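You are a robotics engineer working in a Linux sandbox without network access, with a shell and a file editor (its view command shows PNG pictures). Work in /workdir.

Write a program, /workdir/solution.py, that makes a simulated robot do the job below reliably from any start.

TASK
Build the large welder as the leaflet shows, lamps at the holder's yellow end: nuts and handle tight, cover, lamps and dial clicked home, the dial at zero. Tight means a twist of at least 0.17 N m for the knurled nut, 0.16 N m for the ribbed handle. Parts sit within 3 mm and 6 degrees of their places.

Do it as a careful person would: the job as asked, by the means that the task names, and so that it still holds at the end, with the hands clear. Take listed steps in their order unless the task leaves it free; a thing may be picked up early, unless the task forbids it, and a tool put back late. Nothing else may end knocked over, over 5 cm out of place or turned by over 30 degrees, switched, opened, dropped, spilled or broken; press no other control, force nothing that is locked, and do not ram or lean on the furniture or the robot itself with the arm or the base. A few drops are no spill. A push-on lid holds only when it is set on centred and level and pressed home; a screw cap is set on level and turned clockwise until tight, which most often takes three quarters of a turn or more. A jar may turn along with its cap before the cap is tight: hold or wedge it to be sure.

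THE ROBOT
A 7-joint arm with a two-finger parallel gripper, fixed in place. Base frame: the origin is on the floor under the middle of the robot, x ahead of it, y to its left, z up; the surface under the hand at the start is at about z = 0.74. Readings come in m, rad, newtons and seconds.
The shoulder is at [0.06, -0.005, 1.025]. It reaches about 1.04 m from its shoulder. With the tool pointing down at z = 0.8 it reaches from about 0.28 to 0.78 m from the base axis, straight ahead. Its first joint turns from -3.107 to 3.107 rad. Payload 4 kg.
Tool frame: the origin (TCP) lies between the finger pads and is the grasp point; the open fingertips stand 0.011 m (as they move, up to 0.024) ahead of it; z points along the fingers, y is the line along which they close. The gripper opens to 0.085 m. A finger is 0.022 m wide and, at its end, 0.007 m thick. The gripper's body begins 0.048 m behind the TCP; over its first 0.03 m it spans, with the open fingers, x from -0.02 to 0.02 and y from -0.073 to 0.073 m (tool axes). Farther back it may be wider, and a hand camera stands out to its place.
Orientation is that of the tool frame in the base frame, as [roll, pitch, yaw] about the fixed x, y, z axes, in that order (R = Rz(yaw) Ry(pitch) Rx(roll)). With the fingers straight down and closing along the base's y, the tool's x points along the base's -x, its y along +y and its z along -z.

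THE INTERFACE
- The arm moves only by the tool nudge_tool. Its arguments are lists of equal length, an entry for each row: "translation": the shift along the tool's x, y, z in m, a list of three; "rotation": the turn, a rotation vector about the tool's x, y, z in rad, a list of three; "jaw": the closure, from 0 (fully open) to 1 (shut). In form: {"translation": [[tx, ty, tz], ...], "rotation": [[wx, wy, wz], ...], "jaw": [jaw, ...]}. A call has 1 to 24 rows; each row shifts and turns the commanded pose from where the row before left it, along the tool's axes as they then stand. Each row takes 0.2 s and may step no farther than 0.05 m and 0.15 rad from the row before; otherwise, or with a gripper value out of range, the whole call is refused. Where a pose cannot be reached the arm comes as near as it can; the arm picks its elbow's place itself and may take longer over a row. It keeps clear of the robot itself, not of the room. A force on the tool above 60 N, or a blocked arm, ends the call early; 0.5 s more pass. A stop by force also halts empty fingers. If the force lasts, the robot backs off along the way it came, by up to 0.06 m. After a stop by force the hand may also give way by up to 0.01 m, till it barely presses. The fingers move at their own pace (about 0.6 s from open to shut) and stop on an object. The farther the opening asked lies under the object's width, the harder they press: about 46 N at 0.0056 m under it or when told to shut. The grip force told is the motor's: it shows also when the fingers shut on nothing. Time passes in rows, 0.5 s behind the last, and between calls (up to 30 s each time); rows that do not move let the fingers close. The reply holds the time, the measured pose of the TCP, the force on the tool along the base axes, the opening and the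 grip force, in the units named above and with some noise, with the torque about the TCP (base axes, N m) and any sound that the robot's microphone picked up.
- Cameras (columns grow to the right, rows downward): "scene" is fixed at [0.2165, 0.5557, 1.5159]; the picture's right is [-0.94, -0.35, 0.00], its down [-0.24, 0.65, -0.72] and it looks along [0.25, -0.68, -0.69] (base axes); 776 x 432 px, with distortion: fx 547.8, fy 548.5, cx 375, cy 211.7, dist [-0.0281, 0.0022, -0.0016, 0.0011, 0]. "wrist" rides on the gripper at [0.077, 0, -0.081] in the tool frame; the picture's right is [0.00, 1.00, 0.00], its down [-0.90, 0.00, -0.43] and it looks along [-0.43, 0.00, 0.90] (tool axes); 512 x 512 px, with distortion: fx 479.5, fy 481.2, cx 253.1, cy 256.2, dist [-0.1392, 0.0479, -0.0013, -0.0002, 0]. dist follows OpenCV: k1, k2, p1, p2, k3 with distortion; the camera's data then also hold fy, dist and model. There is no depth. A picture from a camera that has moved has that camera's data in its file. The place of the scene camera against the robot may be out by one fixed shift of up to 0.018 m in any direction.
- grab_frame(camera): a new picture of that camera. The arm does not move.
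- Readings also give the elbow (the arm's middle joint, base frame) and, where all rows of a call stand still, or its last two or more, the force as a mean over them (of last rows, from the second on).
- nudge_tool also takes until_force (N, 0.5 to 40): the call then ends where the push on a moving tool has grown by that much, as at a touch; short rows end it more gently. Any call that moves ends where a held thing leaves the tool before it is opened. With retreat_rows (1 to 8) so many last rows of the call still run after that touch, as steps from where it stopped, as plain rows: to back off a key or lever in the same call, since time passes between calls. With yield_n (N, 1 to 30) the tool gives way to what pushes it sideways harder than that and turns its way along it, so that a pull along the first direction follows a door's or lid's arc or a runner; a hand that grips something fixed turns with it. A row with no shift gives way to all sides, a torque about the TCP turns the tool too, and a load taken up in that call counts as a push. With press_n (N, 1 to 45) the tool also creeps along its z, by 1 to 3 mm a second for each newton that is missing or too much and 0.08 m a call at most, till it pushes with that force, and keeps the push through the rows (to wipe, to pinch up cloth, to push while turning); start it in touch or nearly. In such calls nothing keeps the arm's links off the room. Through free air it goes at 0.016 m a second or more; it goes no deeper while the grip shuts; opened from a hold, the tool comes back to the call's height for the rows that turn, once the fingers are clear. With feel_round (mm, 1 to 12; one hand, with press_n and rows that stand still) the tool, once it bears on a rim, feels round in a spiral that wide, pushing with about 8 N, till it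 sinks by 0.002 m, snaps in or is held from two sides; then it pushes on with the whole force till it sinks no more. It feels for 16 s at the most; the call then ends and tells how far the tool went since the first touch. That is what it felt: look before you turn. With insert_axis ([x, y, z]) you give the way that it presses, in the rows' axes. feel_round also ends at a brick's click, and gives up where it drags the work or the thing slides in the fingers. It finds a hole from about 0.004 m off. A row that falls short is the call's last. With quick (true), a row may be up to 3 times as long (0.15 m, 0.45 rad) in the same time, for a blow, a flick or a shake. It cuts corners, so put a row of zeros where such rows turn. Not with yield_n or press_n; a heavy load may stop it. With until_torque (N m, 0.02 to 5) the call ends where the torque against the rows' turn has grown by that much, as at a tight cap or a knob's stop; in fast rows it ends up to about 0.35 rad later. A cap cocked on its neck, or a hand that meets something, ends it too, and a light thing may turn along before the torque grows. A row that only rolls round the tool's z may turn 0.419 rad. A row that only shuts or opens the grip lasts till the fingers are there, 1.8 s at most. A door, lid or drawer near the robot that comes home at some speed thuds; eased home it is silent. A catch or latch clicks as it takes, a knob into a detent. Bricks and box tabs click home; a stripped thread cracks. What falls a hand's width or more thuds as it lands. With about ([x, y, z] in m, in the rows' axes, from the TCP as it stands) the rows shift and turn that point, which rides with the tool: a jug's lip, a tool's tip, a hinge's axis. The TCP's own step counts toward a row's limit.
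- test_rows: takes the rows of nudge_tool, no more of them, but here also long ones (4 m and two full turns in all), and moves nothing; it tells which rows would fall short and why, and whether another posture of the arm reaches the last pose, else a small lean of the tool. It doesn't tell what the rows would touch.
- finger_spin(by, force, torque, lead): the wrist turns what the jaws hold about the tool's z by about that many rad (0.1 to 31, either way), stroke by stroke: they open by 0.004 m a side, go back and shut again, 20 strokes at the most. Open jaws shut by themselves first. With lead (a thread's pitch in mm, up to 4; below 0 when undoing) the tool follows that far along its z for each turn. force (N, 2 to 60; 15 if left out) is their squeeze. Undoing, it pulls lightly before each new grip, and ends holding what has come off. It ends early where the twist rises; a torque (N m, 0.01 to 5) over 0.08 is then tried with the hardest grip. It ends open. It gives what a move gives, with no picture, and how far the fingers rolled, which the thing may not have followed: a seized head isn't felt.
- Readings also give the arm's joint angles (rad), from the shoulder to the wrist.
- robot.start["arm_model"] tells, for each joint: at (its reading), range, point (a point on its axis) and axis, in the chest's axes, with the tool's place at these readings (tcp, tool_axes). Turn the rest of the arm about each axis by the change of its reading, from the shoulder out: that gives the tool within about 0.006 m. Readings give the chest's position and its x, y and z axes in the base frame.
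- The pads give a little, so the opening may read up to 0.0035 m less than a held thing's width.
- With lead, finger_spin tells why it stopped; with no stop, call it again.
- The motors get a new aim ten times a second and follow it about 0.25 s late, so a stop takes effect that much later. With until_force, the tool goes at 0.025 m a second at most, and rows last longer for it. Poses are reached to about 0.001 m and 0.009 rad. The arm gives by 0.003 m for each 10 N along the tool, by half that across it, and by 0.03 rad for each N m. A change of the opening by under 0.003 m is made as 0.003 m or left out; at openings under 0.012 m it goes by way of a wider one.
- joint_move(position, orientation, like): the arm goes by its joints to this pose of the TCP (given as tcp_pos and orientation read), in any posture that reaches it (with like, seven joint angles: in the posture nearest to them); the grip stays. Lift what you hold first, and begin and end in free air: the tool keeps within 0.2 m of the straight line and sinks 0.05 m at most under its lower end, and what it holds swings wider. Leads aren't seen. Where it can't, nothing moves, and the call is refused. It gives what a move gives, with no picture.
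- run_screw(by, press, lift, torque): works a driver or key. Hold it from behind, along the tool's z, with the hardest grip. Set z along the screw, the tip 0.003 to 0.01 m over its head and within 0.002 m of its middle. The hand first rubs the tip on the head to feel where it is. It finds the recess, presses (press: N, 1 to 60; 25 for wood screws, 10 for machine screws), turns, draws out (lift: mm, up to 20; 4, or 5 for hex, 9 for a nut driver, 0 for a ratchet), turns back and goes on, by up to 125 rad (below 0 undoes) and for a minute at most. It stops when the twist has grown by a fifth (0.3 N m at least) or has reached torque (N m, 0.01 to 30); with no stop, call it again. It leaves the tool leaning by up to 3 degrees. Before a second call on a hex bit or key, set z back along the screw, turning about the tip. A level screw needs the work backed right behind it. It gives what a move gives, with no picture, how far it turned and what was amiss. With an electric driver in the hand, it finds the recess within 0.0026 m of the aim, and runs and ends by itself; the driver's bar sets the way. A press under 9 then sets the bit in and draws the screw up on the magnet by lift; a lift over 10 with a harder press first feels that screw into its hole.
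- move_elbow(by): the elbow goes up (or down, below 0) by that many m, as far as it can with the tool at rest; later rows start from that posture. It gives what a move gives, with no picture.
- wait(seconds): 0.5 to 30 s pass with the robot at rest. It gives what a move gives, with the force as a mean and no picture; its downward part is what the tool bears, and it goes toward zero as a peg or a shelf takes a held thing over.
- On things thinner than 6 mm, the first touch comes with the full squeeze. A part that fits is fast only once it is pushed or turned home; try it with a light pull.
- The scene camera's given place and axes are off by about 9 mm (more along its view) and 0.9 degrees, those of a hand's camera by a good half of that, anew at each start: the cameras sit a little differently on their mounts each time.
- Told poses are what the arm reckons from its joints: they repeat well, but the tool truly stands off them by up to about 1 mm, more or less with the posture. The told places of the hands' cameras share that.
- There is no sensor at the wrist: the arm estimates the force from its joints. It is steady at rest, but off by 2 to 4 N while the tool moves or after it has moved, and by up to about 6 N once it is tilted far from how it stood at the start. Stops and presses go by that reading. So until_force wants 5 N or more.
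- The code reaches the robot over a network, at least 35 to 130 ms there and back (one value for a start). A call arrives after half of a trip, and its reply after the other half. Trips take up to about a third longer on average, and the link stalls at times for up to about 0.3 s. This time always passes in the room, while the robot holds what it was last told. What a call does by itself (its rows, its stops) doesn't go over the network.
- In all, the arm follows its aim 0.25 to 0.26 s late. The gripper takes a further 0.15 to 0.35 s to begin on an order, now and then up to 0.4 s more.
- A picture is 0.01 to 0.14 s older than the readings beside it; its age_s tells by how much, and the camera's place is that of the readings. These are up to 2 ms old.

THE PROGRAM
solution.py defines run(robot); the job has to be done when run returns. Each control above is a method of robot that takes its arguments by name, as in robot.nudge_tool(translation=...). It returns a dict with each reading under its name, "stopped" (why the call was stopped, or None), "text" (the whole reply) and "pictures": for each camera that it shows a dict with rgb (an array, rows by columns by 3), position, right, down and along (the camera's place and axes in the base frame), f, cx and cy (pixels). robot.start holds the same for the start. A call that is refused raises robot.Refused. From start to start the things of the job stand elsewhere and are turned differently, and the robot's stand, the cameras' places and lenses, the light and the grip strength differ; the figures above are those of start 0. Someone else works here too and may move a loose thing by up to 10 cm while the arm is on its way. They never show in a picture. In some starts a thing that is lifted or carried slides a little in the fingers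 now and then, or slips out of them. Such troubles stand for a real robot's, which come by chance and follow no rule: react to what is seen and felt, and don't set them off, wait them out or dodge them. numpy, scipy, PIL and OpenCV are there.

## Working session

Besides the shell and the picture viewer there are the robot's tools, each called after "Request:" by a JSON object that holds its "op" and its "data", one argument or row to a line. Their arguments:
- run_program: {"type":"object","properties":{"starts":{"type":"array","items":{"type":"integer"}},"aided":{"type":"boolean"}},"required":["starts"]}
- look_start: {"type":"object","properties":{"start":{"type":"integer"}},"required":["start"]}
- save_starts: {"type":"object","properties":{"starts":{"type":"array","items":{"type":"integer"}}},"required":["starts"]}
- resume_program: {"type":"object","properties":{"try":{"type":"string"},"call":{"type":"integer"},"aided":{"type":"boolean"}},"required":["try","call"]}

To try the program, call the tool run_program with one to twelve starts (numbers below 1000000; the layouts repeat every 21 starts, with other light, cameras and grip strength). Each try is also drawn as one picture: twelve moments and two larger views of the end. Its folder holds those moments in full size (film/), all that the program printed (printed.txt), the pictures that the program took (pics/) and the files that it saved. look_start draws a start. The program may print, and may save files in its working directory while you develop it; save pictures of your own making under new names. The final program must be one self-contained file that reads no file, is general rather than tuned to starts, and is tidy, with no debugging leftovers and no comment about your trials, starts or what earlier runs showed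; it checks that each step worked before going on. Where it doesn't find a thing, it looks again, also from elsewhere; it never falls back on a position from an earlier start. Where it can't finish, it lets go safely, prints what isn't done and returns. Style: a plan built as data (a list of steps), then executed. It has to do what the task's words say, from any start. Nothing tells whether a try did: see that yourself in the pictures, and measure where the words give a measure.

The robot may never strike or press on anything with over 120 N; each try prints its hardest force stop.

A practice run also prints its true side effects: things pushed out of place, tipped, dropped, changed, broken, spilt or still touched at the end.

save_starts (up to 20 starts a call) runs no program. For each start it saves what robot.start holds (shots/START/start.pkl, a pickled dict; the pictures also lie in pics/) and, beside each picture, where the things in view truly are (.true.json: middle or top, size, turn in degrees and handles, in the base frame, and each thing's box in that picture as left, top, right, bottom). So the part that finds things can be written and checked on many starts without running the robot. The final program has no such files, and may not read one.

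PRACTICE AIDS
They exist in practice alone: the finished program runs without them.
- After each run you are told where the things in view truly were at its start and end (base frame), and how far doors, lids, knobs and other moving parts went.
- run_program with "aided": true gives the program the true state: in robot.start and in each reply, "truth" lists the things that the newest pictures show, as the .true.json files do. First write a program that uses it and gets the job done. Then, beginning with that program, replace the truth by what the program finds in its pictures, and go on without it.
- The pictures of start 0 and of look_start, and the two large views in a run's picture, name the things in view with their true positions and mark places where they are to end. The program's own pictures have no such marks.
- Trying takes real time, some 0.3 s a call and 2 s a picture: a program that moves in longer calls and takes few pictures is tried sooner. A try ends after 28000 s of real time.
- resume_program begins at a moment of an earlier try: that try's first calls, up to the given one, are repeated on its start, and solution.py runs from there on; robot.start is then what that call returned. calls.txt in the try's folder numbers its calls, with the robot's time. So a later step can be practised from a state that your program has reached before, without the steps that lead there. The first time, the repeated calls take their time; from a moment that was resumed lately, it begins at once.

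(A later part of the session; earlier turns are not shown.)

```bash
cd /workdir && cat src/p3_arm.py
```

```text
# ---------------------------------------------------------------- the arm

SHOULDER = np.array([0.06, 0.0, 1.025])
UPPER, FORE, HAND = 0.4208, 0.3143, 0.3095
OPEN = 0.085
FLIP = turn(PI * X)
JOINT_LOW, JOINT_HIGH = np.array([[-2.6, -0.6, -1, 0.12, -2.6, 0.04, -2.9], [2.6, 2.1, 1, 2.5, 2.6, 2.04, 2.9]])
RESERVE = np.array([0.1, 0.1, 0, 0.14, 0.1, 0.08, 0.4])


class Trouble(Exception):
    """Something that the present attempt can't get past."""


def joints_for(tool, reserve=RESERVE):
    """Joint angles with the elbow straight up, or None where they come too near their limits."""
    wrist = tool[:3, 3] - HAND * tool[:3, 2] - SHOULDER
    bend = (wrist @ wrist - UPPER ** 2 - FORE ** 2) / (2 * UPPER * FORE)
    if abs(bend) >= 1:
        return None
    base, elbow = heading(wrist), np.arccos(bend)
    lift = np.arctan2(norm(wrist[:2]), wrist[2]) - np.arctan2(FORE * np.sin(elbow), UPPER + FORE * bend)
    M = turn(-(lift + elbow) * Y) @ turn(-base * Z) @ tool
    joints = np.array([base, lift, 0, elbow, -heading(M[:, 2]), np.arccos(np.clip(M[2, 2], -1, 1)),
                       np.arctan2(M[2, 1], M[2, 0])])
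    return joints if np.all((joints >= JOINT_LOW + reserve) & (joints <= JOINT_HIGH - reserve)) else None


def tool_for(q):
    return (pose(SHOULDER) @ turn(q[0] * Z) @ turn(q[1] * Y) @ pose(UPPER * Z) @ turn(q[3] * Y) @ pose(FORE * Z)
            @ turn(-q[4] * Z) @ turn(q[5] * Y) @ pose(HAND * Z) @ turn((PI - q[6]) * Z))


def between(A, B, share):
    return pose(A[:3, 3] + share * (B - A)[:3, 3], (A @ turn(share * rotvec(inv(A) @ B)))[:3, :3])


def straight(A, B, step):
    distance, angle = apart(A, B)
    count = max(1, int(np.ceil(max(distance / step, angle / min(0.14, 8 * step)))))
    return [between(A, B, (k + 1) / count) for k in range(count)]


def raised(T, height):
    return pose(height * Z) @ T


def backed(tool, distance):
    return tool @ pose(-distance * Z)


def gazing(target, yaw, tilt, distance):
    """The tool pose that centres target in the picture, the camera leaning out on the side yaw."""
    return pose(target) @ turn(yaw * Z) @ turn(tilt * Y) @ FLIP @ turn(PI / 2 * Z) @ pose(-distance * Z) @ inv(CAMERA)


def within_reach(tool):
    """The pose, or one shifted as little as needed toward the middle of the arm's range."""
    way = outward(heading(tool[:3, 3] - SHOULDER))
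    for shift in sorted(0.015 * np.arange(-20, 10), key=abs):
        if joints_for(pose(shift * way) @ tool, RESERVE * (shift != 0)) is not None:
            return pose(shift * way) @ tool
    return None


class Arm:
    """The robot's controls, in terms of poses in the base frame. Rows are relative to the pose
    last commanded, so that is kept track of as aim."""

    def __init__(self, robot):
        self.robot, self.reading = robot, robot.start
        self.aim, self.aim_known = self.tool, False
        self.opening = min(OPEN, self.width)

    @property
    def tool(self):
        return pose(self.reading["tcp_pos"], Rotation.from_euler("xyz", self.reading["orientation"]).as_matrix())

    @property
    def width(self):
        return self.reading["gripper_width"]

    @property
    def force(self):
        return np.array(self.reading["wrist_force"])

    def call(self, control, **arguments):
        """Runs a control that moves the tool in its own way."""
        self.reading = getattr(self.robot, control)(**arguments)
        self.aim, self.aim_known = self.tool, False

    def follow(self, poses, **options):
        """Moves through the poses, a row for each; False if it was stopped on the way."""
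        for first in range(0, len(poses), 24):
            chain = [self.aim] + poses[first:first + 24]
            steps = [inv(a) @ b for a, b in itertools.pairwise(chain)]
            self.reading = self.robot.nudge_tool(
                translation=[step[:3, 3].tolist() for step in steps],
                rotation=[rotvec(step).tolist() for step in steps],
                jaw=[float(1 - self.opening / OPEN)] * len(steps), **options)
            self.aim = chain[-1]
            if self.reading["stopped"]:
                "as was asked" in self.reading["stopped"] or log("  STOP", self.reading["stopped"][:70], off(self.tool, self.aim), self.force)  #DEV
                passed = [T for a, b in itertools.pairwise(chain) for T in straight(a, b, 0.0005)]
                self.aim = min(passed, key=lambda T: apart(T, self.tool) @ np.array([1, 0.1]))
                self.aim_known = False
                return False
        return True

    def move(self, goal, step=0.01, rest=0, **options):
        return self.follow(straight(self.aim, goal, step) + [goal] * rest, **options)

    def push(self, force, rows=2, **options):
        """Presses straight down, where the tool stands."""
        attitude = self.aim[:3, :3]
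        self.follow([self.aim] * rows, press_n=force, insert_axis=(-attitude[2]).tolist(), **options)
        self.aim, self.aim_known = pose(self.tool[:3, 3], attitude), False

    def come_to_rest(self):
        """In free air: waits till the tool stands, and draws aim toward where it does."""
        before = self.aim
        for _ in range(4):
            if apart(self.tool, before) @ np.array([1, 0.1]) < 0.002:
                break
            before = self.tool
            self.follow([self.aim] * 2)
        self.aim, self.aim_known = between(self.aim, self.tool, 0.4 if self.aim_known else 0.9), True

    def set_jaws(self, opening):
        self.opening = float(np.clip(opening, 0, OPEN))
        self.follow([self.aim] * 2)

    def swing(self, goal):
        """Goes to a pose by the joints, into the posture with the elbow up; False if refused."""
        try:
            self.call("joint_move", position=goal[:3, 3].tolist(), like=joints_for(goal, 0).tolist(),
                      orientation=Rotation.from_matrix(goal[:3, :3]).as_euler("xyz").tolist())
        except self.robot.Refused as refusal:
            log("refused", refusal)  #DEV
            return False
        if apart(self.tool, goal)[0] < 0.003:
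            self.aim, self.aim_known = goal, True
        return True

    def unwind(self):
        """From any posture to the one with the elbow up and the camera facing outward."""
        side = heading(self.tool[:3, 3] - SHOULDER)
        home = tool_for([side, 0.1, 0, 1.6, 0, PI - 1.7, 0])
        for _ in range(4):
            if self.swing(home) and abs(self.reading["joint angles"][2]) < 0.4:
                return
            self.move(pose(tool_for([side, 0, 0, 1.65, 0, PI - 1.65, 0])[:3, 3], self.aim[:3, :3]), 0.04)
            self.call("move_elbow", by=0.2)
        raise Trouble("the arm can't get into its working posture")


# ---------------------------------------------------------------- keeping clear

@dataclass
class Grip:
    """The tool's pose in a part's frame, the part's width, and the opening that passes it."""
    tool: np.ndarray
    width: float
    opening: float


def hand_at(tool, width):
    return [Thing(kind, tool) for kind in (jaws(round(width, 3), BULK), PALM, WRIST)]


def headroom(movers):
    """Height of the lowest point of these things above the bench."""
    return min((mover.shape.wires @ mover.pose[2, :3]).min() + mover.pose[2, 3] for mover in movers) - TABLE


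def clearance(movers, things, enough):
    for mover, thing in itertools.product(movers, things):
        if enough > 0 and norm(mover.centre - thing.centre) < mover.shape.radius + thing.shape.radius + enough:
            enough = gap(mover, thing, enough)
    return enough


def route(start, goal, width, things, load=None):
    """Rows from start to goal that keep clear, as low as may be and slower near things.
    load is a thing in the hand, its pose given in the tool frame."""
    def room(tool):
        movers = hand_at(tool, width) + ([Thing(load.kind, tool @ load.pose)] if load else [])
        return clearance(movers, things, min(0.05, headroom(movers)))

    ends = [(end, min(room(end), 0.02)) for end in (start, goal)]

    def leg(A, B):
        qa, qb = joints_for(A, 0), joints_for(B, 0)
        by_joints = qa is not None and qb is not None and max(abs(qb - qa)) > 0.45
        rows, share = [A], 0.0

        def at(t):
            return tool_for(qa + t * (qb - qa)) if by_joints else between(A, B, t)

        while share < 1:
            free = room(rows[-1])
            if free < min(0.02, *(0.6 * own + 0.15 * apart(rows[-1], end)[0] - 0.002 for end, own in ends)):
                return None
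            distance, angle = apart(at(share), at(share + 0.01))
            pace = np.clip(0.008 + 0.8 * free, 0.008, 0.046)
            share = min(1, share + 0.01 / max(distance / pace, angle / min(0.135, 5 * pace), 1e-6))
            rows += straight(rows[-1], at(share), 0.049)
        return rows[1:]

    top = max(start[2, 3], goal[2, 3])
    for rise in (None, 0, 0.03, 0.06, 0.1, 0.15, 0.2, 0.26):
        stops = [] if rise is None else [within_reach(raised(T, top + rise - T[2, 3])) for T in (start, goal)]
        if any(stop is None for stop in stops):
            continue
        rows = []
        for A, B in itertools.pairwise([start, *stops, goal]):
            piece = leg(A, B) if max(apart(A, B)) > 1e-5 else []
            if piece is None:
                break
            rows += piece
        else:
            return rows
    return None


def spun(T, count):
    return [T @ turn(2 * PI * k / count * Z) for k in range(count)]


def lean_of(tool):
    return np.degrees(np.arccos(np.clip(-tool[2, 2], -1, 1)))


def closings(part):
    """Lines along which the pads can close on a part: frame (y along the line), width, cost."""
    kind = part.kind
    height, _, *widths = np.array(kind.hold) * MM
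    if kind.same == 0:
        length = kind.shape.corners[-1, 2]
        lines = [(pose(height * Z), widths[0], 0)]
        if length < 0.03 and abs(part.pose[2, 2]) < 0.5:
            lines.append((pose(length / 2 * Z) @ turn(PI / 2 * X), length, 1.5))
        return lines
    frames = spun(pose(height * Z), 24 if kind.alike > 4 else 2 * len(widths))
    return [(frame, widths[k % len(widths)], 0.5 * (k % len(widths))) for k, frame in enumerate(frames)]


def stances(part):
    """Poses that the part may be taken in, with their costs: a round one is the same all
    round, and a flat-sided one rocks into line with slightly slanting pads."""
    if part.kind.same == 0:
        return [(T, 0) for T in spun(part.pose, 24)]
    up = part.kind.hold[0] * MM * Z
    return [(part.pose @ pose(up) @ turn(rock * X) @ pose(-up), 30 * abs(rock)) for rock in (0, 0.1, -0.1, 0.2, -0.2)]


def plan_carry(part, goals, things, start, stroke=0.03, most_lean=60):
    """The best way to take the part and bring it to one of the goal poses, which it enters from
    stroke above. Gives the tool's pose for taking it, the grip and the goal; or None."""
    deepest, here, rooms = part.kind.hold[1] * MM, joints_for(start), {}

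    def reachable(poses, base, limit):
        for T, cost in poses:
            tool = T @ base
            lean = lean_of(tool)
            joints = joints_for(tool) if lean < limit + 3 and abs(tool[2, 1]) < 0.28 else None
            if joints is not None:
                strain = 0.2 * abs(joints[6]) + max(0, abs(joints[6]) - 1.5) + 3 * max(0, 0.6 - joints[3]) + 3 * abs(tool[2, 1])
                yield T, joints, cost + strain + lean / 25 + (lean / 45) ** 2

    def room(tool, grip, lift):
        key = (tool.tobytes(), grip.opening)
        if key not in rooms:
            free = 0.006 if headroom(hand_at(tool, grip.width)[:2]) > 0.001 else -1
            for stance, width in [(tool, grip.opening), (tool, grip.width),
                                  *[(backed(tool, d), grip.opening) for d in (0.015, 0.03, 0.045)],
                                  *[(raised(tool, d), grip.width) for d in (lift / 2, lift)]]:
                if free > 0.0008:
                    free = clearance(hand_at(stance, width), things, free) if joints_for(stance) is not None else -1
            rooms[key] = free
        return rooms[key]

    options = []
    for (frame, width, extra), tilt in itertools.product(closings(part), np.radians(np.arange(-180, 180, 15))):
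        base = frame @ turn(tilt * Y) @ FLIP @ pose(-tip_ahead(width) * Z)
        takes = list(reachable(stances(part), base, 62))
        gives = list(reachable([(goal, 0) for goal in goals], base, most_lean)) if takes else []
        for (T, qt, taking), (goal, qg, giving) in itertools.product(takes, gives):
            travel = 0.25 * norm(qg - qt) + (0 if here is None else 0.1 * norm(qt - here))
            options.append((extra + taking + giving + travel, base, width, T, goal))
    pads = sorted((2 * (1 - depth / deepest) + 120 * abs(aside) + 1.0 * (play < 0.01), depth, aside, play)
                  for depth in np.linspace(deepest, 2.5 * MM, 5) for aside in (0, 0.004, -0.004, 0.007, -0.007)
                  for play in (0.012, 0.006) if depth > 0.5 * abs(aside))
    best, lowest = None, np.inf
    for cost, base, width, T, goal in sorted(options, key=lambda option: option[0]):
        for extra, depth, aside, play in pads:
            if cost + extra >= lowest or len(rooms) > 6000:
                break
            grip = Grip(base @ pose((aside, 0, depth)), width, min(OPEN, width + play))
            taking = room(T @ grip.tool, grip, 0.03)
            giving = room(goal @ grip.tool, grip, stroke) if taking > 0.0008 else -1
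            total = cost + extra + 500 * (0.006 - taking) + 300 * max(0, 0.003 - giving)
            if giving > 0.0008 and total < lowest:
                best, lowest = (T @ grip.tool, grip, goal), total
    return best
```

```bash
cd /workdir && cat src/p4_bench.py; cat dev/harness.py; cat build.py; cat dev/s.py
```

```text
# ---------------------------------------------------------------- knowing the bench

WORK_LOW, WORK_HIGH = np.array([-0.3, -0.54, 0]), np.array([0.37, 0.54, 0])  # about the holder
SURE_SCORE = 0.42


def blue_spot(picture):
    """Where the largest blue patch of a picture lies on the bench, or None."""
    red, green, blue = picture["rgb"].astype(float).transpose(2, 0, 1)
    mask = (blue > 1.8 * red) & (blue > 1.5 * green) & (blue > 30)
    _, _, stats, middles = cv2.connectedComponentsWithStats(np.uint8(mask))
    camera = camera_pose(picture)
    for index in np.argsort(-stats[1:, 4]) + 1:
        ray = camera[:3, :3] @ inv(lens_of(picture)[0]) @ np.r_[middles[index], 1]
        depth = (TABLE + 0.02 - camera[2, 3]) / ray[2]
        point = camera[:3, 3] + depth * ray
        if stats[index, 4] * (depth / picture["f"]) ** 2 > 0.002 and 0.3 < norm(point[:2]) < 0.85 and point[0] > 0.3:
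            return point
    return None


class Bench:
    """The things on the bench as they are known, and the looking that keeps them known."""

    def __init__(self, arm):
        self.arm, self.things, self.load = arm, [], None
        self.mount, self.offset, self.tone = np.eye(4), np.zeros(3), None

    def others(self, *left_out):
        return [thing for thing in self.things if thing not in left_out]

    def around(self, thing):
        """The things that may hide part of this one, the one in the hand included."""
        held = [Thing(self.load.kind, self.arm.tool @ self.load.pose)] if self.load else []
        return beside(thing, self.things) + held

    def go(self, goal, rest=2):
        rows = route(self.arm.aim, goal, max(self.arm.width, self.arm.opening), self.things, self.load)
        if rows is None:
            raise Trouble("there is no clear way for the hand")
        if not self.arm.follow(rows + [goal] * rest):
            raise Trouble("the hand was stopped on its way")
        if rest > 1:
            self.arm.come_to_rest()

    def photograph(self):
        picture = self.arm.robot.grab_frame(camera="wrist")["pictures"]["wrist"]
        return picture, self.arm.tool, min(OPEN, self.arm.width)

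    def develop(self, picture, _, width):
        tool = pose(-self.offset) @ camera_pose(picture) @ inv(CAMERA)
        view = View(picture, tool, width, self.tone, self.mount)
        record(self, picture, view)  #DEV
        return view

    def snap(self):
        return self.develop(*self.photograph())

    def viewpoint(self, target, yaw, tilt, distance, unlike=()):
        """A free pose near the wished one that shows the target, from another side than unlike."""
        blockers = [thing for thing in self.things if 0.012 < thing.distance([target])[0] < 0.2]
        options = grid((0, 0.5, -0.5, 1.1, -1.1, 1.8, -1.8), np.arange(-0.8, 0.95, 0.1), (1, 1.2, 1.45, 1.8))
        sights = np.array([turn((yaw + aside) * Z)[:3, :3] @ turn(lean * Y)[:3, 2] for aside, lean, _ in options])
        costs = abs(options - (0, tilt, 1)) @ (0.9, 1, 1)
        for view in unlike:
            costs += 8 * np.maximum(0, 0.5 - norm(sights + view.pose[:3, 2], axis=1))
        for aside, lean, scale in options[np.argsort(costs)]:
            tool = gazing(target, yaw + aside, lean, distance * scale)
            if joints_for(tool) is None:
                continue
            camera, hand = tool @ CAMERA, hand_at(tool, self.arm.opening)
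            hidden = any(thing.cast(camera[:3, 3], camera[None, :3, 2])[0][0] < distance * scale - 0.02 for thing in blockers)
            if not hidden and clearance(hand, self.things, min(0.025, headroom(hand))) >= 0.025:
                return tool
        raise Trouble("there is no place to look from")

    def look(self, target, yaw, distance, tilts=(-0.05, 0.55)):
        views = []
        for tilt in tilts:
            self.go(self.viewpoint(target, yaw, tilt, distance, views))
            views.append(self.snap())
        return views

    def sweep(self, middle):
        """Photographs the whole work area from above, row by row."""
        shots = []
        for row, x in enumerate((0.24, 0.03, -0.18)):
            for y in np.linspace(-0.47, 0.47, 6)[::(-1) ** row]:
                target = np.array([middle[0] + x, middle[1] + y, TABLE])
                out = target - SHOULDER
                tilt = np.clip(1.6 * (0.6 - norm(out[:2])), -0.5, 0.3)
                self.go(within_reach(gazing(target, heading(out), tilt, 0.4 / np.cos(tilt))), rest=1)
                shots.append(self.photograph())
        return shots

    def find_holder(self):
        """Roughly where the holder is: from the scene camera, or else from the hand."""
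        robot = self.arm.robot
        middle = blue_spot(robot.grab_frame(camera="scene")["pictures"]["scene"])
        for side in (0, -0.6, 0.6):
            if middle is None:
                self.go(gazing(0.55 * outward(side) + TABLE * Z, side, 0.1, 0.45))
                middle = blue_spot(self.photograph()[0])
        if middle is None:
            raise Trouble("the holder isn't to be seen")
        return middle

    def survey(self):
        """Calibrates the hand camera on the holder and finds all the things."""
        middle = self.find_holder()
        shots = self.sweep(middle)
        for yaw, tilt in ((1.6, 0.5), (0.0, 0.6), (0.0, 0.0), (-1.6, 0.5)):
            self.go(within_reach(gazing(middle, yaw, tilt, 0.28)), rest=3)
            shots.append(self.photograph())
        self.tone = bench_tone(shots[-2][0]["rgb"])
        self.offset = np.median([(camera_pose(picture) @ inv(CAMERA) - tool)[:3, 3] for picture, tool, _ in shots], axis=0)
        views = [self.develop(*shot) for shot in shots]
        guesses = scan(HOLDER, 0, views[-4:], middle - 0.08, middle + 0.08, 1)
        if not guesses:
            raise Trouble("the holder isn't where it seemed to be")
        self.holder = max(variants(guesses[0]), key=lambda option: colour_score(option, views[-4:]))
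        self.holder.loose = False
        self.mount = calibrate(self.holder, best_views(self.holder, views, 9))
        for view in views:
            view.remount(self.mount)
        log("holder", desc(rate(self.holder, views[-4:])), "mount", off(self.mount, np.eye(4)), self.offset * 1000)  #DEV
        self.things = [self.holder]
        self.take_stock(views)

    def take_stock(self, views):
        """Finds the loose things anew in pictures of the whole work area."""
        self.things = [thing for thing in self.things if not thing.loose]
        self.overview = views
        for view, thing in itertools.product(views, self.things):
            view.explain(thing)
        for group in (KINDS[:8], KINDS[8:]):
            wanted = [kind for kind in group for _ in range(kind.count - sum(thing.kind is kind for thing in self.things))]
            self.things += search(wanted, views, self.holder.centre + WORK_LOW, self.holder.centre + WORK_HIGH, self.things)
        for thing in self.things:
            thing.loose &= bool(thing.kind.hold)
            self.ground(thing)
        log("stock", "; ".join(desc(thing) for thing in self.things))  #DEV

    def ground(self, thing):
        """Sets a loose thing down on what lies under its middle."""
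        if thing.loose:
            origin = thing.centre + (headroom([thing]) + TABLE + 0.008 - thing.centre[2]) * Z
            drops = [other.cast(origin, -Z[None])[0][0] for other in beside(thing, self.things, 0.0)]
            floor = origin[2] - min([drop for drop in drops if drop > 0] + [origin[2] - TABLE])
            rise = floor - TABLE - headroom([thing])
            if abs(rise) < 0.006:
                thing.pose = raised(thing.pose, rise)

    def refresh(self, views, middle, reach):
        """Brings the loose things within reach of a point up to date; one that isn't found gets score 0."""
        near = [thing for thing in self.things if thing.distance([middle])[0] < reach + 0.1]
        shown = [thing for thing in near if thing.loose and thing.distance([middle])[0] < reach
                 and sum(view.shows(thing.centre[None])[0] for view in views) >= min(2, len(views))]
        missing = []
        for thing in shown:
            seen = settle(thing, views, beside(thing, self.things))
            log("  seen", desc(seen), off(seen.pose, thing.pose), np.array([100 * rate(fit(v, views), views).score for v in variants(seen)]) if 1 < len(variants(seen)) < 5 else "")  #DEV
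            if seen.score < SURE_SCORE:
                missing.append(thing)
            else:
                thing.pose, thing.score = seen.pose, seen.score
                self.ground(thing)
        if not missing:
            return
        for view, thing in itertools.product(views, near):
            if thing not in missing:
                view.explain(thing)
        found = search([thing.kind for thing in missing], views, middle - reach - 0.1, middle + reach + 0.1, self.others(*missing))
        for thing in missing:
            same = [seen for seen in found if seen.kind is thing.kind]
            seen = min(same, key=lambda seen: norm(seen.centre - thing.centre), default=Thing(thing.kind, thing.pose))
            found = [other for other in found if other is not seen]
            thing.pose, thing.score = seen.pose, seen.score
            self.ground(thing)
            log("  SOUGHT", desc(thing))  #DEV

    def locate(self, part, yaw):
        """Measures a part from close by, looking farther round where it isn't in its place."""
        close = 0.15 + 1.2 * part.shape.radius
        for distance in (close, close, 0.36, close, close):
            before = part.centre
            self.refresh(self.look(before, yaw, distance), before, 0.06)
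            if part.score and distance == close and norm(part.centre - before) < 0.04:
                return True
        return False

    def choose(self, kind):
        """The loose part of this kind to take next; the bench is searched again if none is known."""
        for _ in range(2):
            parts = [thing for thing in self.things if thing.kind is kind and thing.loose and thing.score]
            if parts:
                return max(parts, key=lambda part: (part.score == SURE_SCORE, clearance([part], self.others(part), 0.05)))
            self.take_stock([self.develop(*shot) for shot in self.sweep(self.holder.centre)])
        raise Trouble(f"no {kind.name} is to be seen")

    def free_spot(self, part):
        """A place on the bench, well within reach, with room round it."""
        spots = self.holder.centre * (1, 1, 0) + grid(np.arange(-0.22, 0.1, 0.02), np.arange(-0.36, 0.37, 0.02), [0])
        room = np.min([thing.distance(spots + (TABLE + 0.01) * Z) for thing in self.others(part)], axis=0)
        merit = (np.minimum(room, 0.07 + part.shape.radius) - 0.3 * abs(norm(spots, axis=1) - 0.52)
                 - 0.03 * norm(spots - part.centre, axis=1))
        return spots[np.argmax(merit)]

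# ---- development harness
import pickle, time, os, traceback, json
cv2.setNumThreads(1)
np.set_printoptions(precision=1, suppress=True, linewidth=200)
_log = open('log.txt', 'w'); _rec = []; _t = [0.0, 0]; _pics = {}
def log(*a):
    print('%4d %4.0f' % (_t[1], _t[0]), *a, file=_log, flush=True)
def _dump(things): return [(t.kind.name, t.pose.copy(), t.score, t.loose) for t in things]
def record(bench, picture, view):
    _rec.append(dict(n=picture['n'], tool=view.tool, width=view.width, tone=bench.tone, mount=bench.mount, things=_dump(bench.things),
                     load=_dump([bench.load]) if bench.load else None))
def mark(job, left):
    b = job.bench
    log('==', left[0].name if left else 'end', 'cpu %.0f' % time.process_time(), np.round(job.arm.reading['joint angles'], 2).tolist())
    pickle.dump(dict(things=_dump(b.things), fitted={k: b.things.index(v) for k, v in job.fitted.items()}, mount=b.mount, offset=b.offset, tone=b.tone,
                     left=len(left), aim=job.arm.aim, opening=job.arm.opening, call=_t[1]), open('state_%d.pkl' % _t[1], 'wb'))
    pickle.dump(_rec, open('rec.pkl', 'wb'))
class _Robot:
    def __init__(self, robot): self._r = robot; self.start = robot.start; self.Refused = robot.Refused
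    def __getattr__(self, name):
        def f(**k):
            _t[1] += 1
            r = getattr(self._r, name)(**k)
            _t[0] = r.get('t', _t[0])
            if 'wrist' in r.get('pictures', {}): _pics[len(_pics)] = 1; r['pictures']['wrist']['n'] = (len(_pics), _t[1])
            if r.get('truth'): _truth.append((_t[1], r['truth']))
            for k in r:
                if k not in _usual and k != 'taken' and not k.startswith(('stopped in', 'the tool went', 'fingers rolled', 'strokes')): log('  EXTRA', k, str(r[k])[:150])
            return r
        return f
_truth = []
_usual = ('stopped,text,t,tcp_pos,orientation,wrist_force,wrist_torque,gripper_width,gripper_force,joint angles,elbow,pictures,truth,mean force,chest position,chest axes,' "joints allow a turn about the tool's z of").split(',')
_run = run
def run(robot):
    global PLAN
    if os.path.exists('/workdir/dev/resume.txt'):
        s = pickle.load(open(open('/workdir/dev/resume.txt').read().strip(), 'rb'))
        _t[1] = s['call']; PLAN = PLAN[len(PLAN) - s['left']:]
        def prepare(job):
            b = job.bench; K = {k.name: k for k in KINDS}
            b.things = [Thing(K[n], T, sc, lo) for n, T, sc, lo in s['things']]; b.holder = b.things[0]
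            job.fitted = {k: b.things[i] for k, i in s['fitted'].items()}
            b.mount, b.offset, b.tone = s['mount'], s['offset'], s['tone']; job.arm.aim, job.arm.opening = s['aim'], s['opening']
        Job.prepare = prepare
    try:
        _run(_Robot(robot))
    except Exception:
        log(traceback.format_exc()); print(traceback.format_exc()[-600:])
    log('END cpu %.0f' % time.process_time())
    pickle.dump(_rec, open('rec.pkl', 'wb')); pickle.dump(_truth, open('truth.pkl', 'wb'))
import sys,glob
src=''.join(open(f).read() for f in sorted(glob.glob('/workdir/src/p*.py')))
if 'final' in sys.argv:
    src=''.join(l for l in src.splitlines(True) if '#DEV' not in l)
else:
    src+='\n\n'+open('/workdir/dev/draw.py').read()+open('/workdir/dev/harness.py').read()
compile(src,'solution.py','exec')
open('/workdir/solution.py','w').write(src); print(len(src.splitlines()),'lines')
# s.py RUN start [from-step-substring] [nsteps]: per-step log;  s.py RUN: only the notable lines of all starts
import sys,glob,re
run=sys.argv[1]
if len(sys.argv)>2:
    L=open(f'/workdir/runs/{run}_start{sys.argv[2]}/log.txt').read().splitlines(); on=len(sys.argv)<4; n=int(sys.argv[4]) if len(sys.argv)>4 else 1
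    for l in L:
        if ' == ' in l:
            if not on and sys.argv[3] in l: on=True
            elif on and len(sys.argv)>3:
                n-=1
                if n<=0: break
        if on and 'stock' not in l: print(re.sub(r' +',' ',l[:5]+l[10:])[:150])
else:
    for d in sorted(glob.glob(f'/workdir/runs/{run}_start*'),key=lambda d:int(d.split('start')[1])):
        s=d.split('start')[1]+':'; step=''; last=''
        for l in open(d+'/log.txt'):
            w=l.split()
            if not w: continue
            if ' == ' in l: step=''.join(x[:5] if i else x[:3] if x in('first','second') else x[:6] for i,x in enumerate(l.split('== ')[1].split(' cpu')[0].split()))
            elif len(w)>2 and w[2] in('FELT','SLID?','TROUBLE','STAGE','SOUGHT','STOP','DRAG'):
                if step!=last: s+=' <'+step+'>'; last=step
                s+=' '+(w[2].lower() if w[2]!='TROUBLE' else '!'+w[0]+' '+' '.join(w[3:])[-34:]+';')
            elif len(w)>2 and w[2]=='END': s+=' END@%s t%s cpu%s'%(step,w[1],w[4])
            elif 'Error' in l: s+=' '+l.strip()
        print(s[:700])
```

```bash
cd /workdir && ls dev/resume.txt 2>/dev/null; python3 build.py
```

```text
1634 lines
```

Request:
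{"op": "run_program", "data": {
  "starts": [0,3,7,4,8],
  "aided": true
}}

```text
start 0: the program ran to its end; ended at 969 s after 407 calls; force stops 0; side effects: none; picture: runs/013_start0/film.png
truly, at the start (base frame, m): large heating plate middle [0.661, 0.096, 0.805], turned -91.0 degrees; cartridge heater middle [0.793, 0.116, 0.772], turned 81.0 degrees; cartridge heater middle [0.514, 0.049, 0.772], turned -26.0 degrees; temperature probe middle [0.663, 0.188, 0.764], turned 51.0 degrees; ceramic spacer middle [0.476, 0.096, 0.752], turned 14.0 degrees; short spacer middle [0.522, 0.139, 0.747], turned 10.0 degrees; ceramic spacer middle [0.635, 0.261, 0.752], turned 41.0 degrees; short spacer middle [0.504, -0.002, 0.747], turned -7.0 degrees; heat shield middle [0.58, 0.118, 0.747], turned -97.0 degrees; mounting flange middle [0.44, -0.151, 0.747], turned 150.0 degrees; long-spindle thermostat middle [0.528, -0.046, 0.759], turned 88.0 degrees; finned cooler middle [0.681, -0.11, 0.748], turned -125.0 degrees; knurled nut middle [0.379, -0.398, 0.746], turned 5.0 degrees; knurled nut middle [0.605, -0.497, 0.746], turned -157.0 degrees; large welder cover middle [0.635, -0.304, 0.76], turned -60.0 degrees; red panel lamp middle [0.762, 0.023, 0.748], turned -90.0 degrees
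truly, at the end (base frame, m): large heating plate middle [0.6, -0.09, 0.813], turned -89.0 degrees; ceramic spacer middle [0.599, -0.034, 0.83], turned -62.0 degrees; short spacer middle [0.599, -0.034, 0.851], turned -62.0 degrees; heat shield middle [0.6, -0.09, 0.836], turned -89.0 degrees; mounting flange middle [0.601, -0.089, 0.865], turned 91.0 degrees; long-spindle thermostat middle [0.528, -0.046, 0.759], turned 88.0 degrees; finned cooler middle [0.681, -0.11, 0.748], turned -125.0 degrees; knurled nut middle [0.6, -0.034, 0.872], turned -116.0 degrees; large welder cover middle [0.635, -0.304, 0.76], turned -60.0 degrees; red panel lamp middle [0.762, 0.023, 0.748], turned -90.0 degrees; white panel lamp middle [0.738, -0.021, 0.748], turned -147.0 degrees; heat dial middle [0.617, -0.422, 0.748], turned -90.0 degrees; ribbed handle middle [0.709, -0.502, 0.757], turned -27.0 degrees; leaflet middle [0.91, -0.154, 0.873], turned -91.0 degrees
Stopped: there is no clear way for the hand. Not done: thermostat, cooler, cover, dial, white lamp, red lamp, handle.

start 3: the program ran to its end; ended at 1349 s after 621 calls; force stops 0; side effects: none; picture: runs/013_start3/film.png
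truly, at the start (base frame, m): large heating plate middle [0.585, 0.025, 0.805], turned -90.0 degrees; cartridge heater middle [0.465, -0.164, 0.772], turned 46.0 degrees; cartridge heater middle [0.449, 0.268, 0.772], turned 16.0 degrees; temperature probe middle [0.355, -0.045, 0.764], turned -162.0 degrees; ceramic spacer middle [0.745, 0.006, 0.752], turned -49.0 degrees; short spacer middle [0.574, 0.18, 0.747], turned -78.0 degrees; ceramic spacer middle [0.52, -0.049, 0.752], turned 161.0 degrees; short spacer middle [0.365, -0.184, 0.747], turned -130.0 degrees; heat shield middle [0.465, 0.054, 0.747], turned 158.0 degrees; mounting flange middle [0.465, -0.374, 0.747], turned -158.0 degrees; long-spindle thermostat middle [0.615, -0.472, 0.759], turned 35.0 degrees; finned cooler middle [0.46, -0.238, 0.748], turned -170.0 degrees; knurled nut middle [0.442, -0.457, 0.746], turned -81.0 degrees; knurled nut middle [0.66, -0.542, 0.746], turned -84.0 degrees; large welder cover middle [0.692, -0.351, 0.76], turned -71.0 degrees; red panel lamp middle [0.753, -0.039, 0.748], turned -42.0 degrees
truly, at the end (base frame, m): large heating plate middle [0.55, -0.19, 0.813], turned -90.0 degrees; ceramic spacer middle [0.549, -0.246, 0.83], turned 116.0 degrees; heat shield middle [0.55, -0.191, 0.836], turned 90.0 degrees; mounting flange middle [0.55, -0.191, 0.865], turned 90.0 degrees; long-spindle thermostat middle [0.55, -0.217, 0.885], turned 89.0 degrees; finned cooler middle [0.55, -0.174, 0.873], turned 91.0 degrees; knurled nut middle [0.55, -0.246, 0.872], turned -77.0 degrees; knurled nut middle [0.55, -0.134, 0.872], turned -83.0 degrees; large welder cover middle [0.692, -0.351, 0.76], turned -71.0 degrees; red panel lamp middle [0.753, -0.039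, 0.748], turned -42.0 degrees; heat dial middle [0.801, -0.448, 0.748], turned 150.0 degrees; ribbed handle middle [0.685, -0.599, 0.757], turned 164.0 degrees; twenty-five millimetre spigot die middle [0.72, 0.315, 0.756], turned -90.0 degrees; twenty millimetre socket die middle [0.65, 0.315, 0.754], turned -90.0 degrees; forty millimetre socket die middle [0.575, 0.315, 0.758], turned -90.0 degrees; forty millimetre spigot die middle [0.645, 0.395, 0.759], turned -90.0 degrees
Stopped: the cooler can't be gripped where it is. Not done: cooler, cover, dial, white lamp, red lamp, handle.

start 7: the program ran to its end; ended at 1451 s after 675 calls; force stops 0; side effects: none; picture: runs/013_start7/film.png
truly, at the start (base frame, m): large heating plate middle [0.536, -0.008, 0.805], turned -79.0 degrees; cartridge heater middle [0.483, 0.028, 0.772], turned -5.0 degrees; cartridge heater middle [0.485, -0.088, 0.772], turned 160.0 degrees; temperature probe middle [0.447, 0.075, 0.764], turned 10.0 degrees; ceramic spacer middle [0.625, -0.221, 0.752], turned 146.0 degrees; short spacer middle [0.593, 0.068, 0.747], turned -91.0 degrees; ceramic spacer middle [0.743, 0.021, 0.752], turned -11.0 degrees; short spacer middle [0.74, -0.185, 0.747], turned 69.0 degrees; heat shield middle [0.421, 0.185, 0.747], turned 8.0 degrees; mounting flange middle [0.368, -0.433, 0.747], turned 95.0 degrees; long-spindle thermostat middle [0.724, -0.414, 0.759], turned 42.0 degrees; finned cooler middle [0.489, -0.631, 0.748], turned -153.0 degrees; knurled nut middle [0.369, -0.625, 0.746], turned -22.0 degrees; knurled nut middle [0.557, -0.607, 0.746], turned 111.0 degrees; large welder cover middle [0.561, -0.46, 0.76], turned -120.0 degrees; red panel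 lamp middle [0.635, -0.114, 0.748], turned -22.0 degrees
truly, at the end (base frame, m): large heating plate middle [0.55, -0.241, 0.813], turned -90.0 degrees; heat shield middle [0.551, -0.241, 0.836], turned -90.0 degrees; mounting flange middle [0.551, -0.241, 0.865], turned 90.0 degrees; large welder cover middle [0.551, -0.241, 0.886], turned 90.0 degrees; white panel lamp middle [0.687, -0.22, 0.748], turned 8.0 degrees; heat dial middle [0.551, -0.268, 0.902], turned 90.0 degrees; ribbed handle middle [0.663, -0.605, 0.757], turned -158.0 degrees; leaflet middle [0.876, -0.249, 0.873], turned -89.0 degrees
Stopped: the white lamp can't be gripped where it is. Not done: white lamp, red lamp, handle.

start 4: the program ran to its end; ended at 1210 s after 545 calls; force stops 0; side effects: none; picture: runs/013_start4/film.png
truly, at the start (base frame, m): large heating plate middle [0.563, 0.02, 0.805], turned -85.0 degrees; cartridge heater middle [0.726, 0.125, 0.772], turned -83.0 degrees; cartridge heater middle [0.58, -0.18, 0.778], turned 136.0 degrees; temperature probe middle [0.457, 0.057, 0.764], turned 99.0 degrees; ceramic spacer middle [0.574, -0.104, 0.752], turned 40.0 degrees; short spacer middle [0.658, -0.216, 0.747], turned -16.0 degrees; ceramic spacer middle [0.396, -0.062, 0.752], turned 81.0 degrees; short spacer middle [0.495, -0.024, 0.747], turned 61.0 degrees; heat shield middle [0.385, -0.208, 0.747], turned -25.0 degrees; mounting flange middle [0.379, -0.38, 0.747], turned -64.0 degrees; long-spindle thermostat middle [0.672, -0.321, 0.759], turned -118.0 degrees; finned cooler middle [0.498, -0.511, 0.748], turned -165.0 degrees; knurled nut middle [0.584, -0.581, 0.746], turned -152.0 degrees; knurled nut middle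 [0.519, -0.453, 0.746], turned 10.0 degrees; large welder cover middle [0.635, -0.438, 0.76], turned -88.0 degrees; red panel lamp middle [0.705, -0.165, 0.748], turned 117.0 degrees
truly, at the end (base frame, m): large heating plate middle [0.55, -0.24, 0.813], turned -90.0 degrees; ceramic spacer middle [0.55, -0.295, 0.83], turned 37.0 degrees; heat shield middle [0.55, -0.239, 0.836], turned -90.0 degrees; mounting flange middle [0.55, -0.24, 0.865], turned 89.0 degrees; large welder cover middle [0.55, -0.24, 0.886], turned 89.0 degrees; red panel lamp middle [0.705, -0.165, 0.748], turned 117.0 degrees; white panel lamp middle [0.675, -0.241, 0.748], turned -92.0 degrees; heat dial middle [0.55, -0.267, 0.902], turned 91.0 degrees; ribbed handle middle [0.672, -0.597, 0.757], turned 74.0 degrees; leaflet middle [0.854, -0.225, 0.873], turned -94.0 degrees
Stopped: the white lamp can't be gripped where it is. Not done: white lamp, red lamp, handle.

start 8: the program ran to its end; ended at 274 s after 167 calls; force stops 0; side effects: none; picture: runs/013_start8/film.png
truly, at the start (base frame, m): large heating plate middle [0.585, -0.025, 0.805], turned -90.0 degrees; cartridge heater middle [0.541, -0.096, 0.772], turned 172.0 degrees; cartridge heater middle [0.479, -0.253, 0.772], turned -114.0 degrees; temperature probe middle [0.581, -0.195, 0.77], turned -167.0 degrees; ceramic spacer middle [0.618, 0.104, 0.752], turned 7.0 degrees; short spacer middle [0.625, 0.041, 0.747], turned 80.0 degrees; ceramic spacer middle [0.41, 0.032, 0.752], turned -6.0 degrees; short spacer middle [0.548, -0.034, 0.747], turned 173.0 degrees; heat shield middle [0.392, -0.109, 0.747], turned -45.0 degrees; mounting flange middle [0.312, -0.544, 0.747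], turned 79.0 degrees; long-spindle thermostat middle [0.413, -0.442, 0.759], turned -170.0 degrees; finned cooler middle [0.707, -0.687, 0.748], turned -51.0 degrees; knurled nut middle [0.613, -0.501, 0.746], turned 179.0 degrees; knurled nut middle [0.443, -0.601, 0.746], turned -24.0 degrees; large welder cover middle [0.602, -0.4, 0.76], turned -13.0 degrees; red panel lamp middle [0.734, -0.088, 0.748], turned 124.0 degrees
truly, at the end (base frame, m): large heating plate middle [0.55, -0.24, 0.813], turned -90.0 degrees; cartridge heater middle [0.551, -0.267, 0.802], turned 127.0 degrees; cartridge heater middle [0.55, -0.213, 0.802], turned -129.0 degrees; temperature probe middle [0.551, -0.24, 0.81], turned 163.0 degrees; ceramic spacer middle [0.618, 0.104, 0.752], turned 7.0 degrees; short spacer middle [0.625, 0.041, 0.747], turned 80.0 degrees; ceramic spacer middle [0.41, 0.032, 0.752], turned -6.0 degrees; short spacer middle [0.548, -0.034, 0.747], turned 173.0 degrees; heat shield middle [0.392, -0.109, 0.747], turned -45.0 degrees; mounting flange middle [0.312, -0.544, 0.747], turned 79.0 degrees; long-spindle thermostat middle [0.413, -0.442, 0.759], turned -170.0 degrees; finned cooler middle [0.707, -0.687, 0.748], turned -51.0 degrees; knurled nut middle [0.613, -0.501, 0.746], turned 179.0 degrees; knurled nut middle [0.443, -0.601, 0.746], turned -24.0 degrees; large welder cover middle [0.602, -0.4, 0.76], turned -13.0 degrees; red panel lamp middle [0.734, -0.088, 0.748], turned 124.0 degrees
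Stopped: there is no place to look from. Not done: first ceramic spacer, second ceramic spacer, heat shield, first short spacer, second short spacer, flange, first nut, second nut, thermostat, cooler, cover, dial, white lamp, red lamp, handle.
```

```bash
cd /workdir && python3 dev/s.py 013; python3 dev/s.py 013 7 thermostat 6 | head -90
```

```text
0: <secshortspace> slid? <secnut> stage <thermo> !367 there is no clear way for the hand; !372 there is no clear way for the hand; !377 there is no clear way for the hand; !382 there is no clear way for the hand; !387 there is no clear way for the hand; !392 there is no clear way for the hand; !397 there is no clear way for the hand; !402 there is no clear way for the hand; !407 there is no clear way for the hand; END@thermo t969 cpu99
3: <secnut> stage <thermo> felt felt felt !412 the thermostat doesn't go in; !425 the thermostat has moved; felt <cooler> felt felt felt !502 the cooler doesn't go in; stop slid? !507  cooler slipped out of the fingers; sought sought sought sought sought !528 the cooler isn't to be found; sought sought sought sought !582 ooler can't be gripped where it is; sought !589 ooler can't be gripped where it is; sought sought !600 ooler can't be gripped where it is; sought !607 ooler can't be gripped where it is; sought !614 ooler can't be gripped where it is; sought !621 ooler can't be gripped where it is; END@cooler t1349 cpu74
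4: <firnut> stage <thermo> felt <cooler> felt <dial> stop felt <whitelamp> !505  lamp can't be gripped where it is; !510  lamp can't be gripped where it is; !515  lamp can't be gripped where it is; !520  lamp can't be gripped where it is; !525  lamp can't be gripped where it is; !530  lamp can't be gripped where it is; !535  lamp can't be gripped where it is; !540  lamp can't be gripped where it is; !545  lamp can't be gripped where it is; END@whitelamp t1210 cpu71
7: <heatshiel> stop !205 the heat shield doesn't come up; <secnut> stage <thermo> felt felt felt !423 the thermostat doesn't go in; felt felt felt !483 the thermostat doesn't go in; felt <cooler> felt felt <whitelamp> !635  lamp can't be gripped where it is; !640  lamp can't be gripped where it is; !645  lamp can't be gripped where it is; !650  lamp can't be gripped where it is; !655  lamp can't be gripped where it is; !660  lamp can't be gripped where it is; !665  lamp can't be gripped where it is; !670  lamp can't be gripped where it is; !675  lamp can't be gripped where it is; END@whitelamp t1451 cpu75
8: <probe> sought <firceramspace> sought sought sought !157 there is no place to look from; !160 there is no place to look from; !161 there is no place to look from; !162 there is no place to look from; !163 there is no place to look from; !164 there is no place to look from; !165 there is no place to look from; !166 there is no place to look from; !167 there is no place to look from; END@firceramspace t274 cpu38
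 376 == thermostat cpu 45 [-0.36, 0.78, 0.1, 0.95, -0.0, 1.55, 0.44]
 380 seen thermostat (724.4 -413.5 758.7) yaw 41.8 lean 0.0 s 0.69 [-0.1 0.2 -0.4 | 0 0 0] [68.8 31.6 62.1 33.9]
 382 last 0.75 [0.4 -0.0 0.0 | 0 0 8] lean 30
 385 gripped 23.2/23.0 40N [0.1 -0.1 0.3 | 0 -4 1]
 386 hand [-0.3 -0.2 -0.0 e 0.60
 389 hand [-0.0 -0.1 0.0 e 0.64
 389 base [0.0 -0.1 0.0 | 0 -0 0] arm [-0.0 -0.2 -0.1 | 1 -0 0]
 391 hand [-0.3 -0.0 0.0 e 0.69
 391 base [0.0 -0.1 0.0 | 0 -0 -1] arm [0.2 -0.3 -0.6 | 1 -0 1]
 394 down 4.2 [0.1 -0.7 4.2 | 1 1 1] [ 2.8 -1.2 2.6]
 396 FELT [2.2 -0.7 1.5 | 5 -7 -2] [ 2.8 0.2 11.2] 
 401 hand [-0.2 -0.1 0.0 e 0.64
 401 base [0.1 -0.1 0.0 | 0 -0 -2] arm [0.1 -0.0 -0.4 | 0 2 2]
 403 hand [-0.2 0.0 0.0 e 0.64
 403 base [0.0 -0.1 0.0 | 0 -0 -0] arm [0.3 -0.1 -0.2 | 0 2 3]
 406 down 4.4 [0.3 -0.1 4.4 | 2 -6 -1] [1.8 0.5 1.6]
 408 FELT [1.6 -1.3 1.5 | 7 -9 -16] [ 2.2 -2.6 6.6] 
 413 hand [0.1 0.0 0.0 e 0.66
 413 base [-0.0 -0.0 0.0 | 0 -0 0] arm [-0.2 -0.2 0.0 | 2 1 2]
 415 hand [-0.1 -0.0 0.0 e 0.63
 415 base [0.1 -0.0 0.0 | 0 -0 -1] arm [-0.1 -0.2 0.1 | 2 0 2]
 418 down 4.3 [-0.1 -0.0 4.3 | 2 1 -3] [ 3.5 -2.1 1.6]
 420 FELT [-0.6 -1.6 1.9 | 10 -11 9] [3.5 2.1 9.5] 
 423 TROUBLE the thermostat doesn't go in
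 428 hand [0.8 0.0 -0.0 e 0.61
 430 down 0.8 [-0.2 -1.8 0.8 | -8 -1 2] [ 0.6 -1.4 3.3]
 437 seen thermostat (409.7 -322.2 759.2) yaw 89.9 lean 0.4 s 0.60 [-0.2 -0.4 -0.0 | 0 0 2] [60.4 31.8 56.1 30. ]
 439 last 0.63 [0.3 -0.1 0.0 | 0 0 -11] lean 0
 442 gripped 22.8/23.0 40N [0.4 -0.0 -0.3 | 1 2 -2]
 443 hand [-0.1 0.1 0.0 e 0.72
 446 hand [0.5 -0.1 -0.0 e 0.68
 446 base [0.0 -0.0 0.0 | 0 -0 -1] arm [-0.1 0.1 -0.0 | 1 -3 -3]
 448 hand [0.4 -0.1 0.0 e 0.67
 448 base [-0.0 0.1 0.0 | -0 -0 1] arm [0.2 -0.3 -0.1 | -0 -3 3]
 452 down 6.6 [0.8 -0.1 6.6 | 2 -6 1] [ 1.7 -0.2 1.2]
 454 FELT [1.7 -0.4 6.6 | 4 -6 -21] [ 0.5 0.5 10.5] 
 459 hand [0.2 -0.0 0.0 e 0.69
 459 base [-0.0 0.1 0.0 | 0 -0 -2] arm [-0.3 0.1 -0.1 | -2 -1 2]
 461 hand [0.2 0.0 0.0 e 0.69
 461 base [0.0 0.1 0.0 | 0 -0 2] arm [0.3 0.4 -0.3 | -2 -2 3]
 465 down 6.7 [0.8 0.0 6.7 | 2 -5 1] [1.6 0.1 1.3]
 467 FELT [1.6 -0.1 6.5 | 3 -7 -19] [0.8 0.1 8.1] 
 472 hand [-0.1 0.0 0.0 e 0.71
 472 base [0.0 0.0 0.0 | 0 -0 -0] arm [-0.1 0.5 -0.3 | -2 -1 -0]
 474 hand [0.2 -0.0 0.0 e 0.73
 474 base [-0.0 0.0 0.0 | -0 -0 0] arm [-0.1 0.3 0.0 | -2 -1 -0]
 478 down 6.7 [0.9 -0.5 6.7 | 2 -4 -1] [ 1.4 -2.4 1.6]
 480 FELT [2.1 -0.8 6.5 | 10 -4 -20] [0.2 0.5 9.2] 
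 483 TROUBLE the thermostat doesn't go in
 486 hand [-0.5 0.0 0.0 e 0.67
 488 down 1.9 [0.2 0.4 1.9 | 2 -2 3] [ 1. -0.3 6.2]
 494 seen thermostat (410.4 -318.5 759.0) yaw 89.6 lean 0.1 s 0.59 [-0.0 1.1 -0.2 | 0 0 -2] [58.7 31.3 55.8 31.8]
 496 last 0.68 [0.4 -0.3 0.0 | -0 -0 -6] lean 0
 499 gripped 22.8/23.0 40N [-0.1 -0.1 -0.4 | 3 1 1]
 500 hand [-0.3 0.0 0.0 e 0.71
 503 hand [0.1 -0.0 -0.0 e 0.74
 503 base [0.1 0.1 0.0 | 0 -0 -3] arm [-0.1 0.1 0.2 | 1 -2 -0]
 505 hand [-0.0 0.0 0.0 e 0.73
 505 base [0.0 0.0 0.0 | 0 -0 -0] arm [0.0 -0.3 -0.0 | 1 -1 1]
 508 down 4.8 [0.4 -0.7 4.8 | -5 4 -2] [0.6 0.3 1. ]
 510 FELT [1.8 -3.0 0.4 | 4 -4 19] [3.4 3.8 7.3] 
 518 rebase [0.9 -1.1 0.0 | 0 -0 -10]
 518 check 0.62 [1.1 -1.5 2.3 | -0 0 35]
 518 == cooler cpu 51 [-0.38, 0.8, 0.07, 0.84, 0.02, 1.65, 0.44]
 522 seen cooler (489.8 -631.0 747.4) yaw -152.9 lean 0.0 s 0.81 [0.2 0.1 0.2 | 0 0 -2] [80.6 64.3]
 524 last 0.81 [0.1 0.1 0.0 | 0 0 1] lean 11
 527 gripped 32.4/31.0 40N [-0.6 -0.1 -0.3 | 0 -2 -3]
 528 hand [0.1 -0.0 0.0 e 0.57
 532 hand [0.0 0.0 0.0 e 0.62
 532 base [0.0 -0.1 -0.0 | -0 0 0] arm [-0.0 0.1 -0.6 | 0 1 -2]
 534 hand [0.2 0.0 -0.0 e 0.64
 534 base [0.0 0.0 -0.0 | 0 0 1] arm [-0.2 -0.3 0.0 | 0 1 -3]
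 536 down 3.4 [0.6 -0.4 3.4 | -1 -7 -6] [-0.1 -0.5 8.4]
 538 FELT [1.1 -0.4 3.2 | -0 -6 -15] [2.3 0.6 6.9] 
 543 hand [-0.1 0.0 0.0 e 0.62
 543 base [0.1 -0.0 -0.0 | -0 0 -0] arm [0.0 -0.0 -0.3 | 0 -2 -3]
 545 hand [0.1 -0.1 0.0 e 0.64
 545 base [0.1 0.0 -0.0 | 0 0 0] arm [0.4 0.2 -0.1 | -0 -2 -3]
 548 down 4.7 [0.7 -1.2 4.7 | -2 -7 -5] [ 0.2 -1.8 11.3]
 550 FELT [-0.2 -0.6 0.9 | -35 4 -5] [ 1.4 -0.2 6.9] 
 558 rebase [0.7 -0.3 0.0 | 0 0 7]
 558 check 0.86 [-0.7 0.1 1.1 | 0 -0 -1]
 558 == cover cpu 53 [-0.42, 0.79, -0.04, 0.93, 0.08, 1.56, 0.39]
 562 seen cover (561.8 -459.9 759.7) yaw -119.8 lean 0.0 s 0.75 [0.3 0.1 0.1 | 0 0 3] [75. 51.7]
 564 last 0.72 [-0.2 0.2 0.0 | 0 0 -2] lean 0
 567 gripped 58.0/58.0 39N [0.5 0.2 0.0 | 1 -2 -2]
 568 hand [-0.1 -0.0 0.0 e 0.63
 572 hand [-0.0 -0.0 0.0 e 0.61
 572 base [-0.0 0.2 0.0 | 0 -0 3] arm [-0.2 0.1 -0.4 | 0 -2 2]
 574 hand [0.0 0.0 0.0 e 0.60
```

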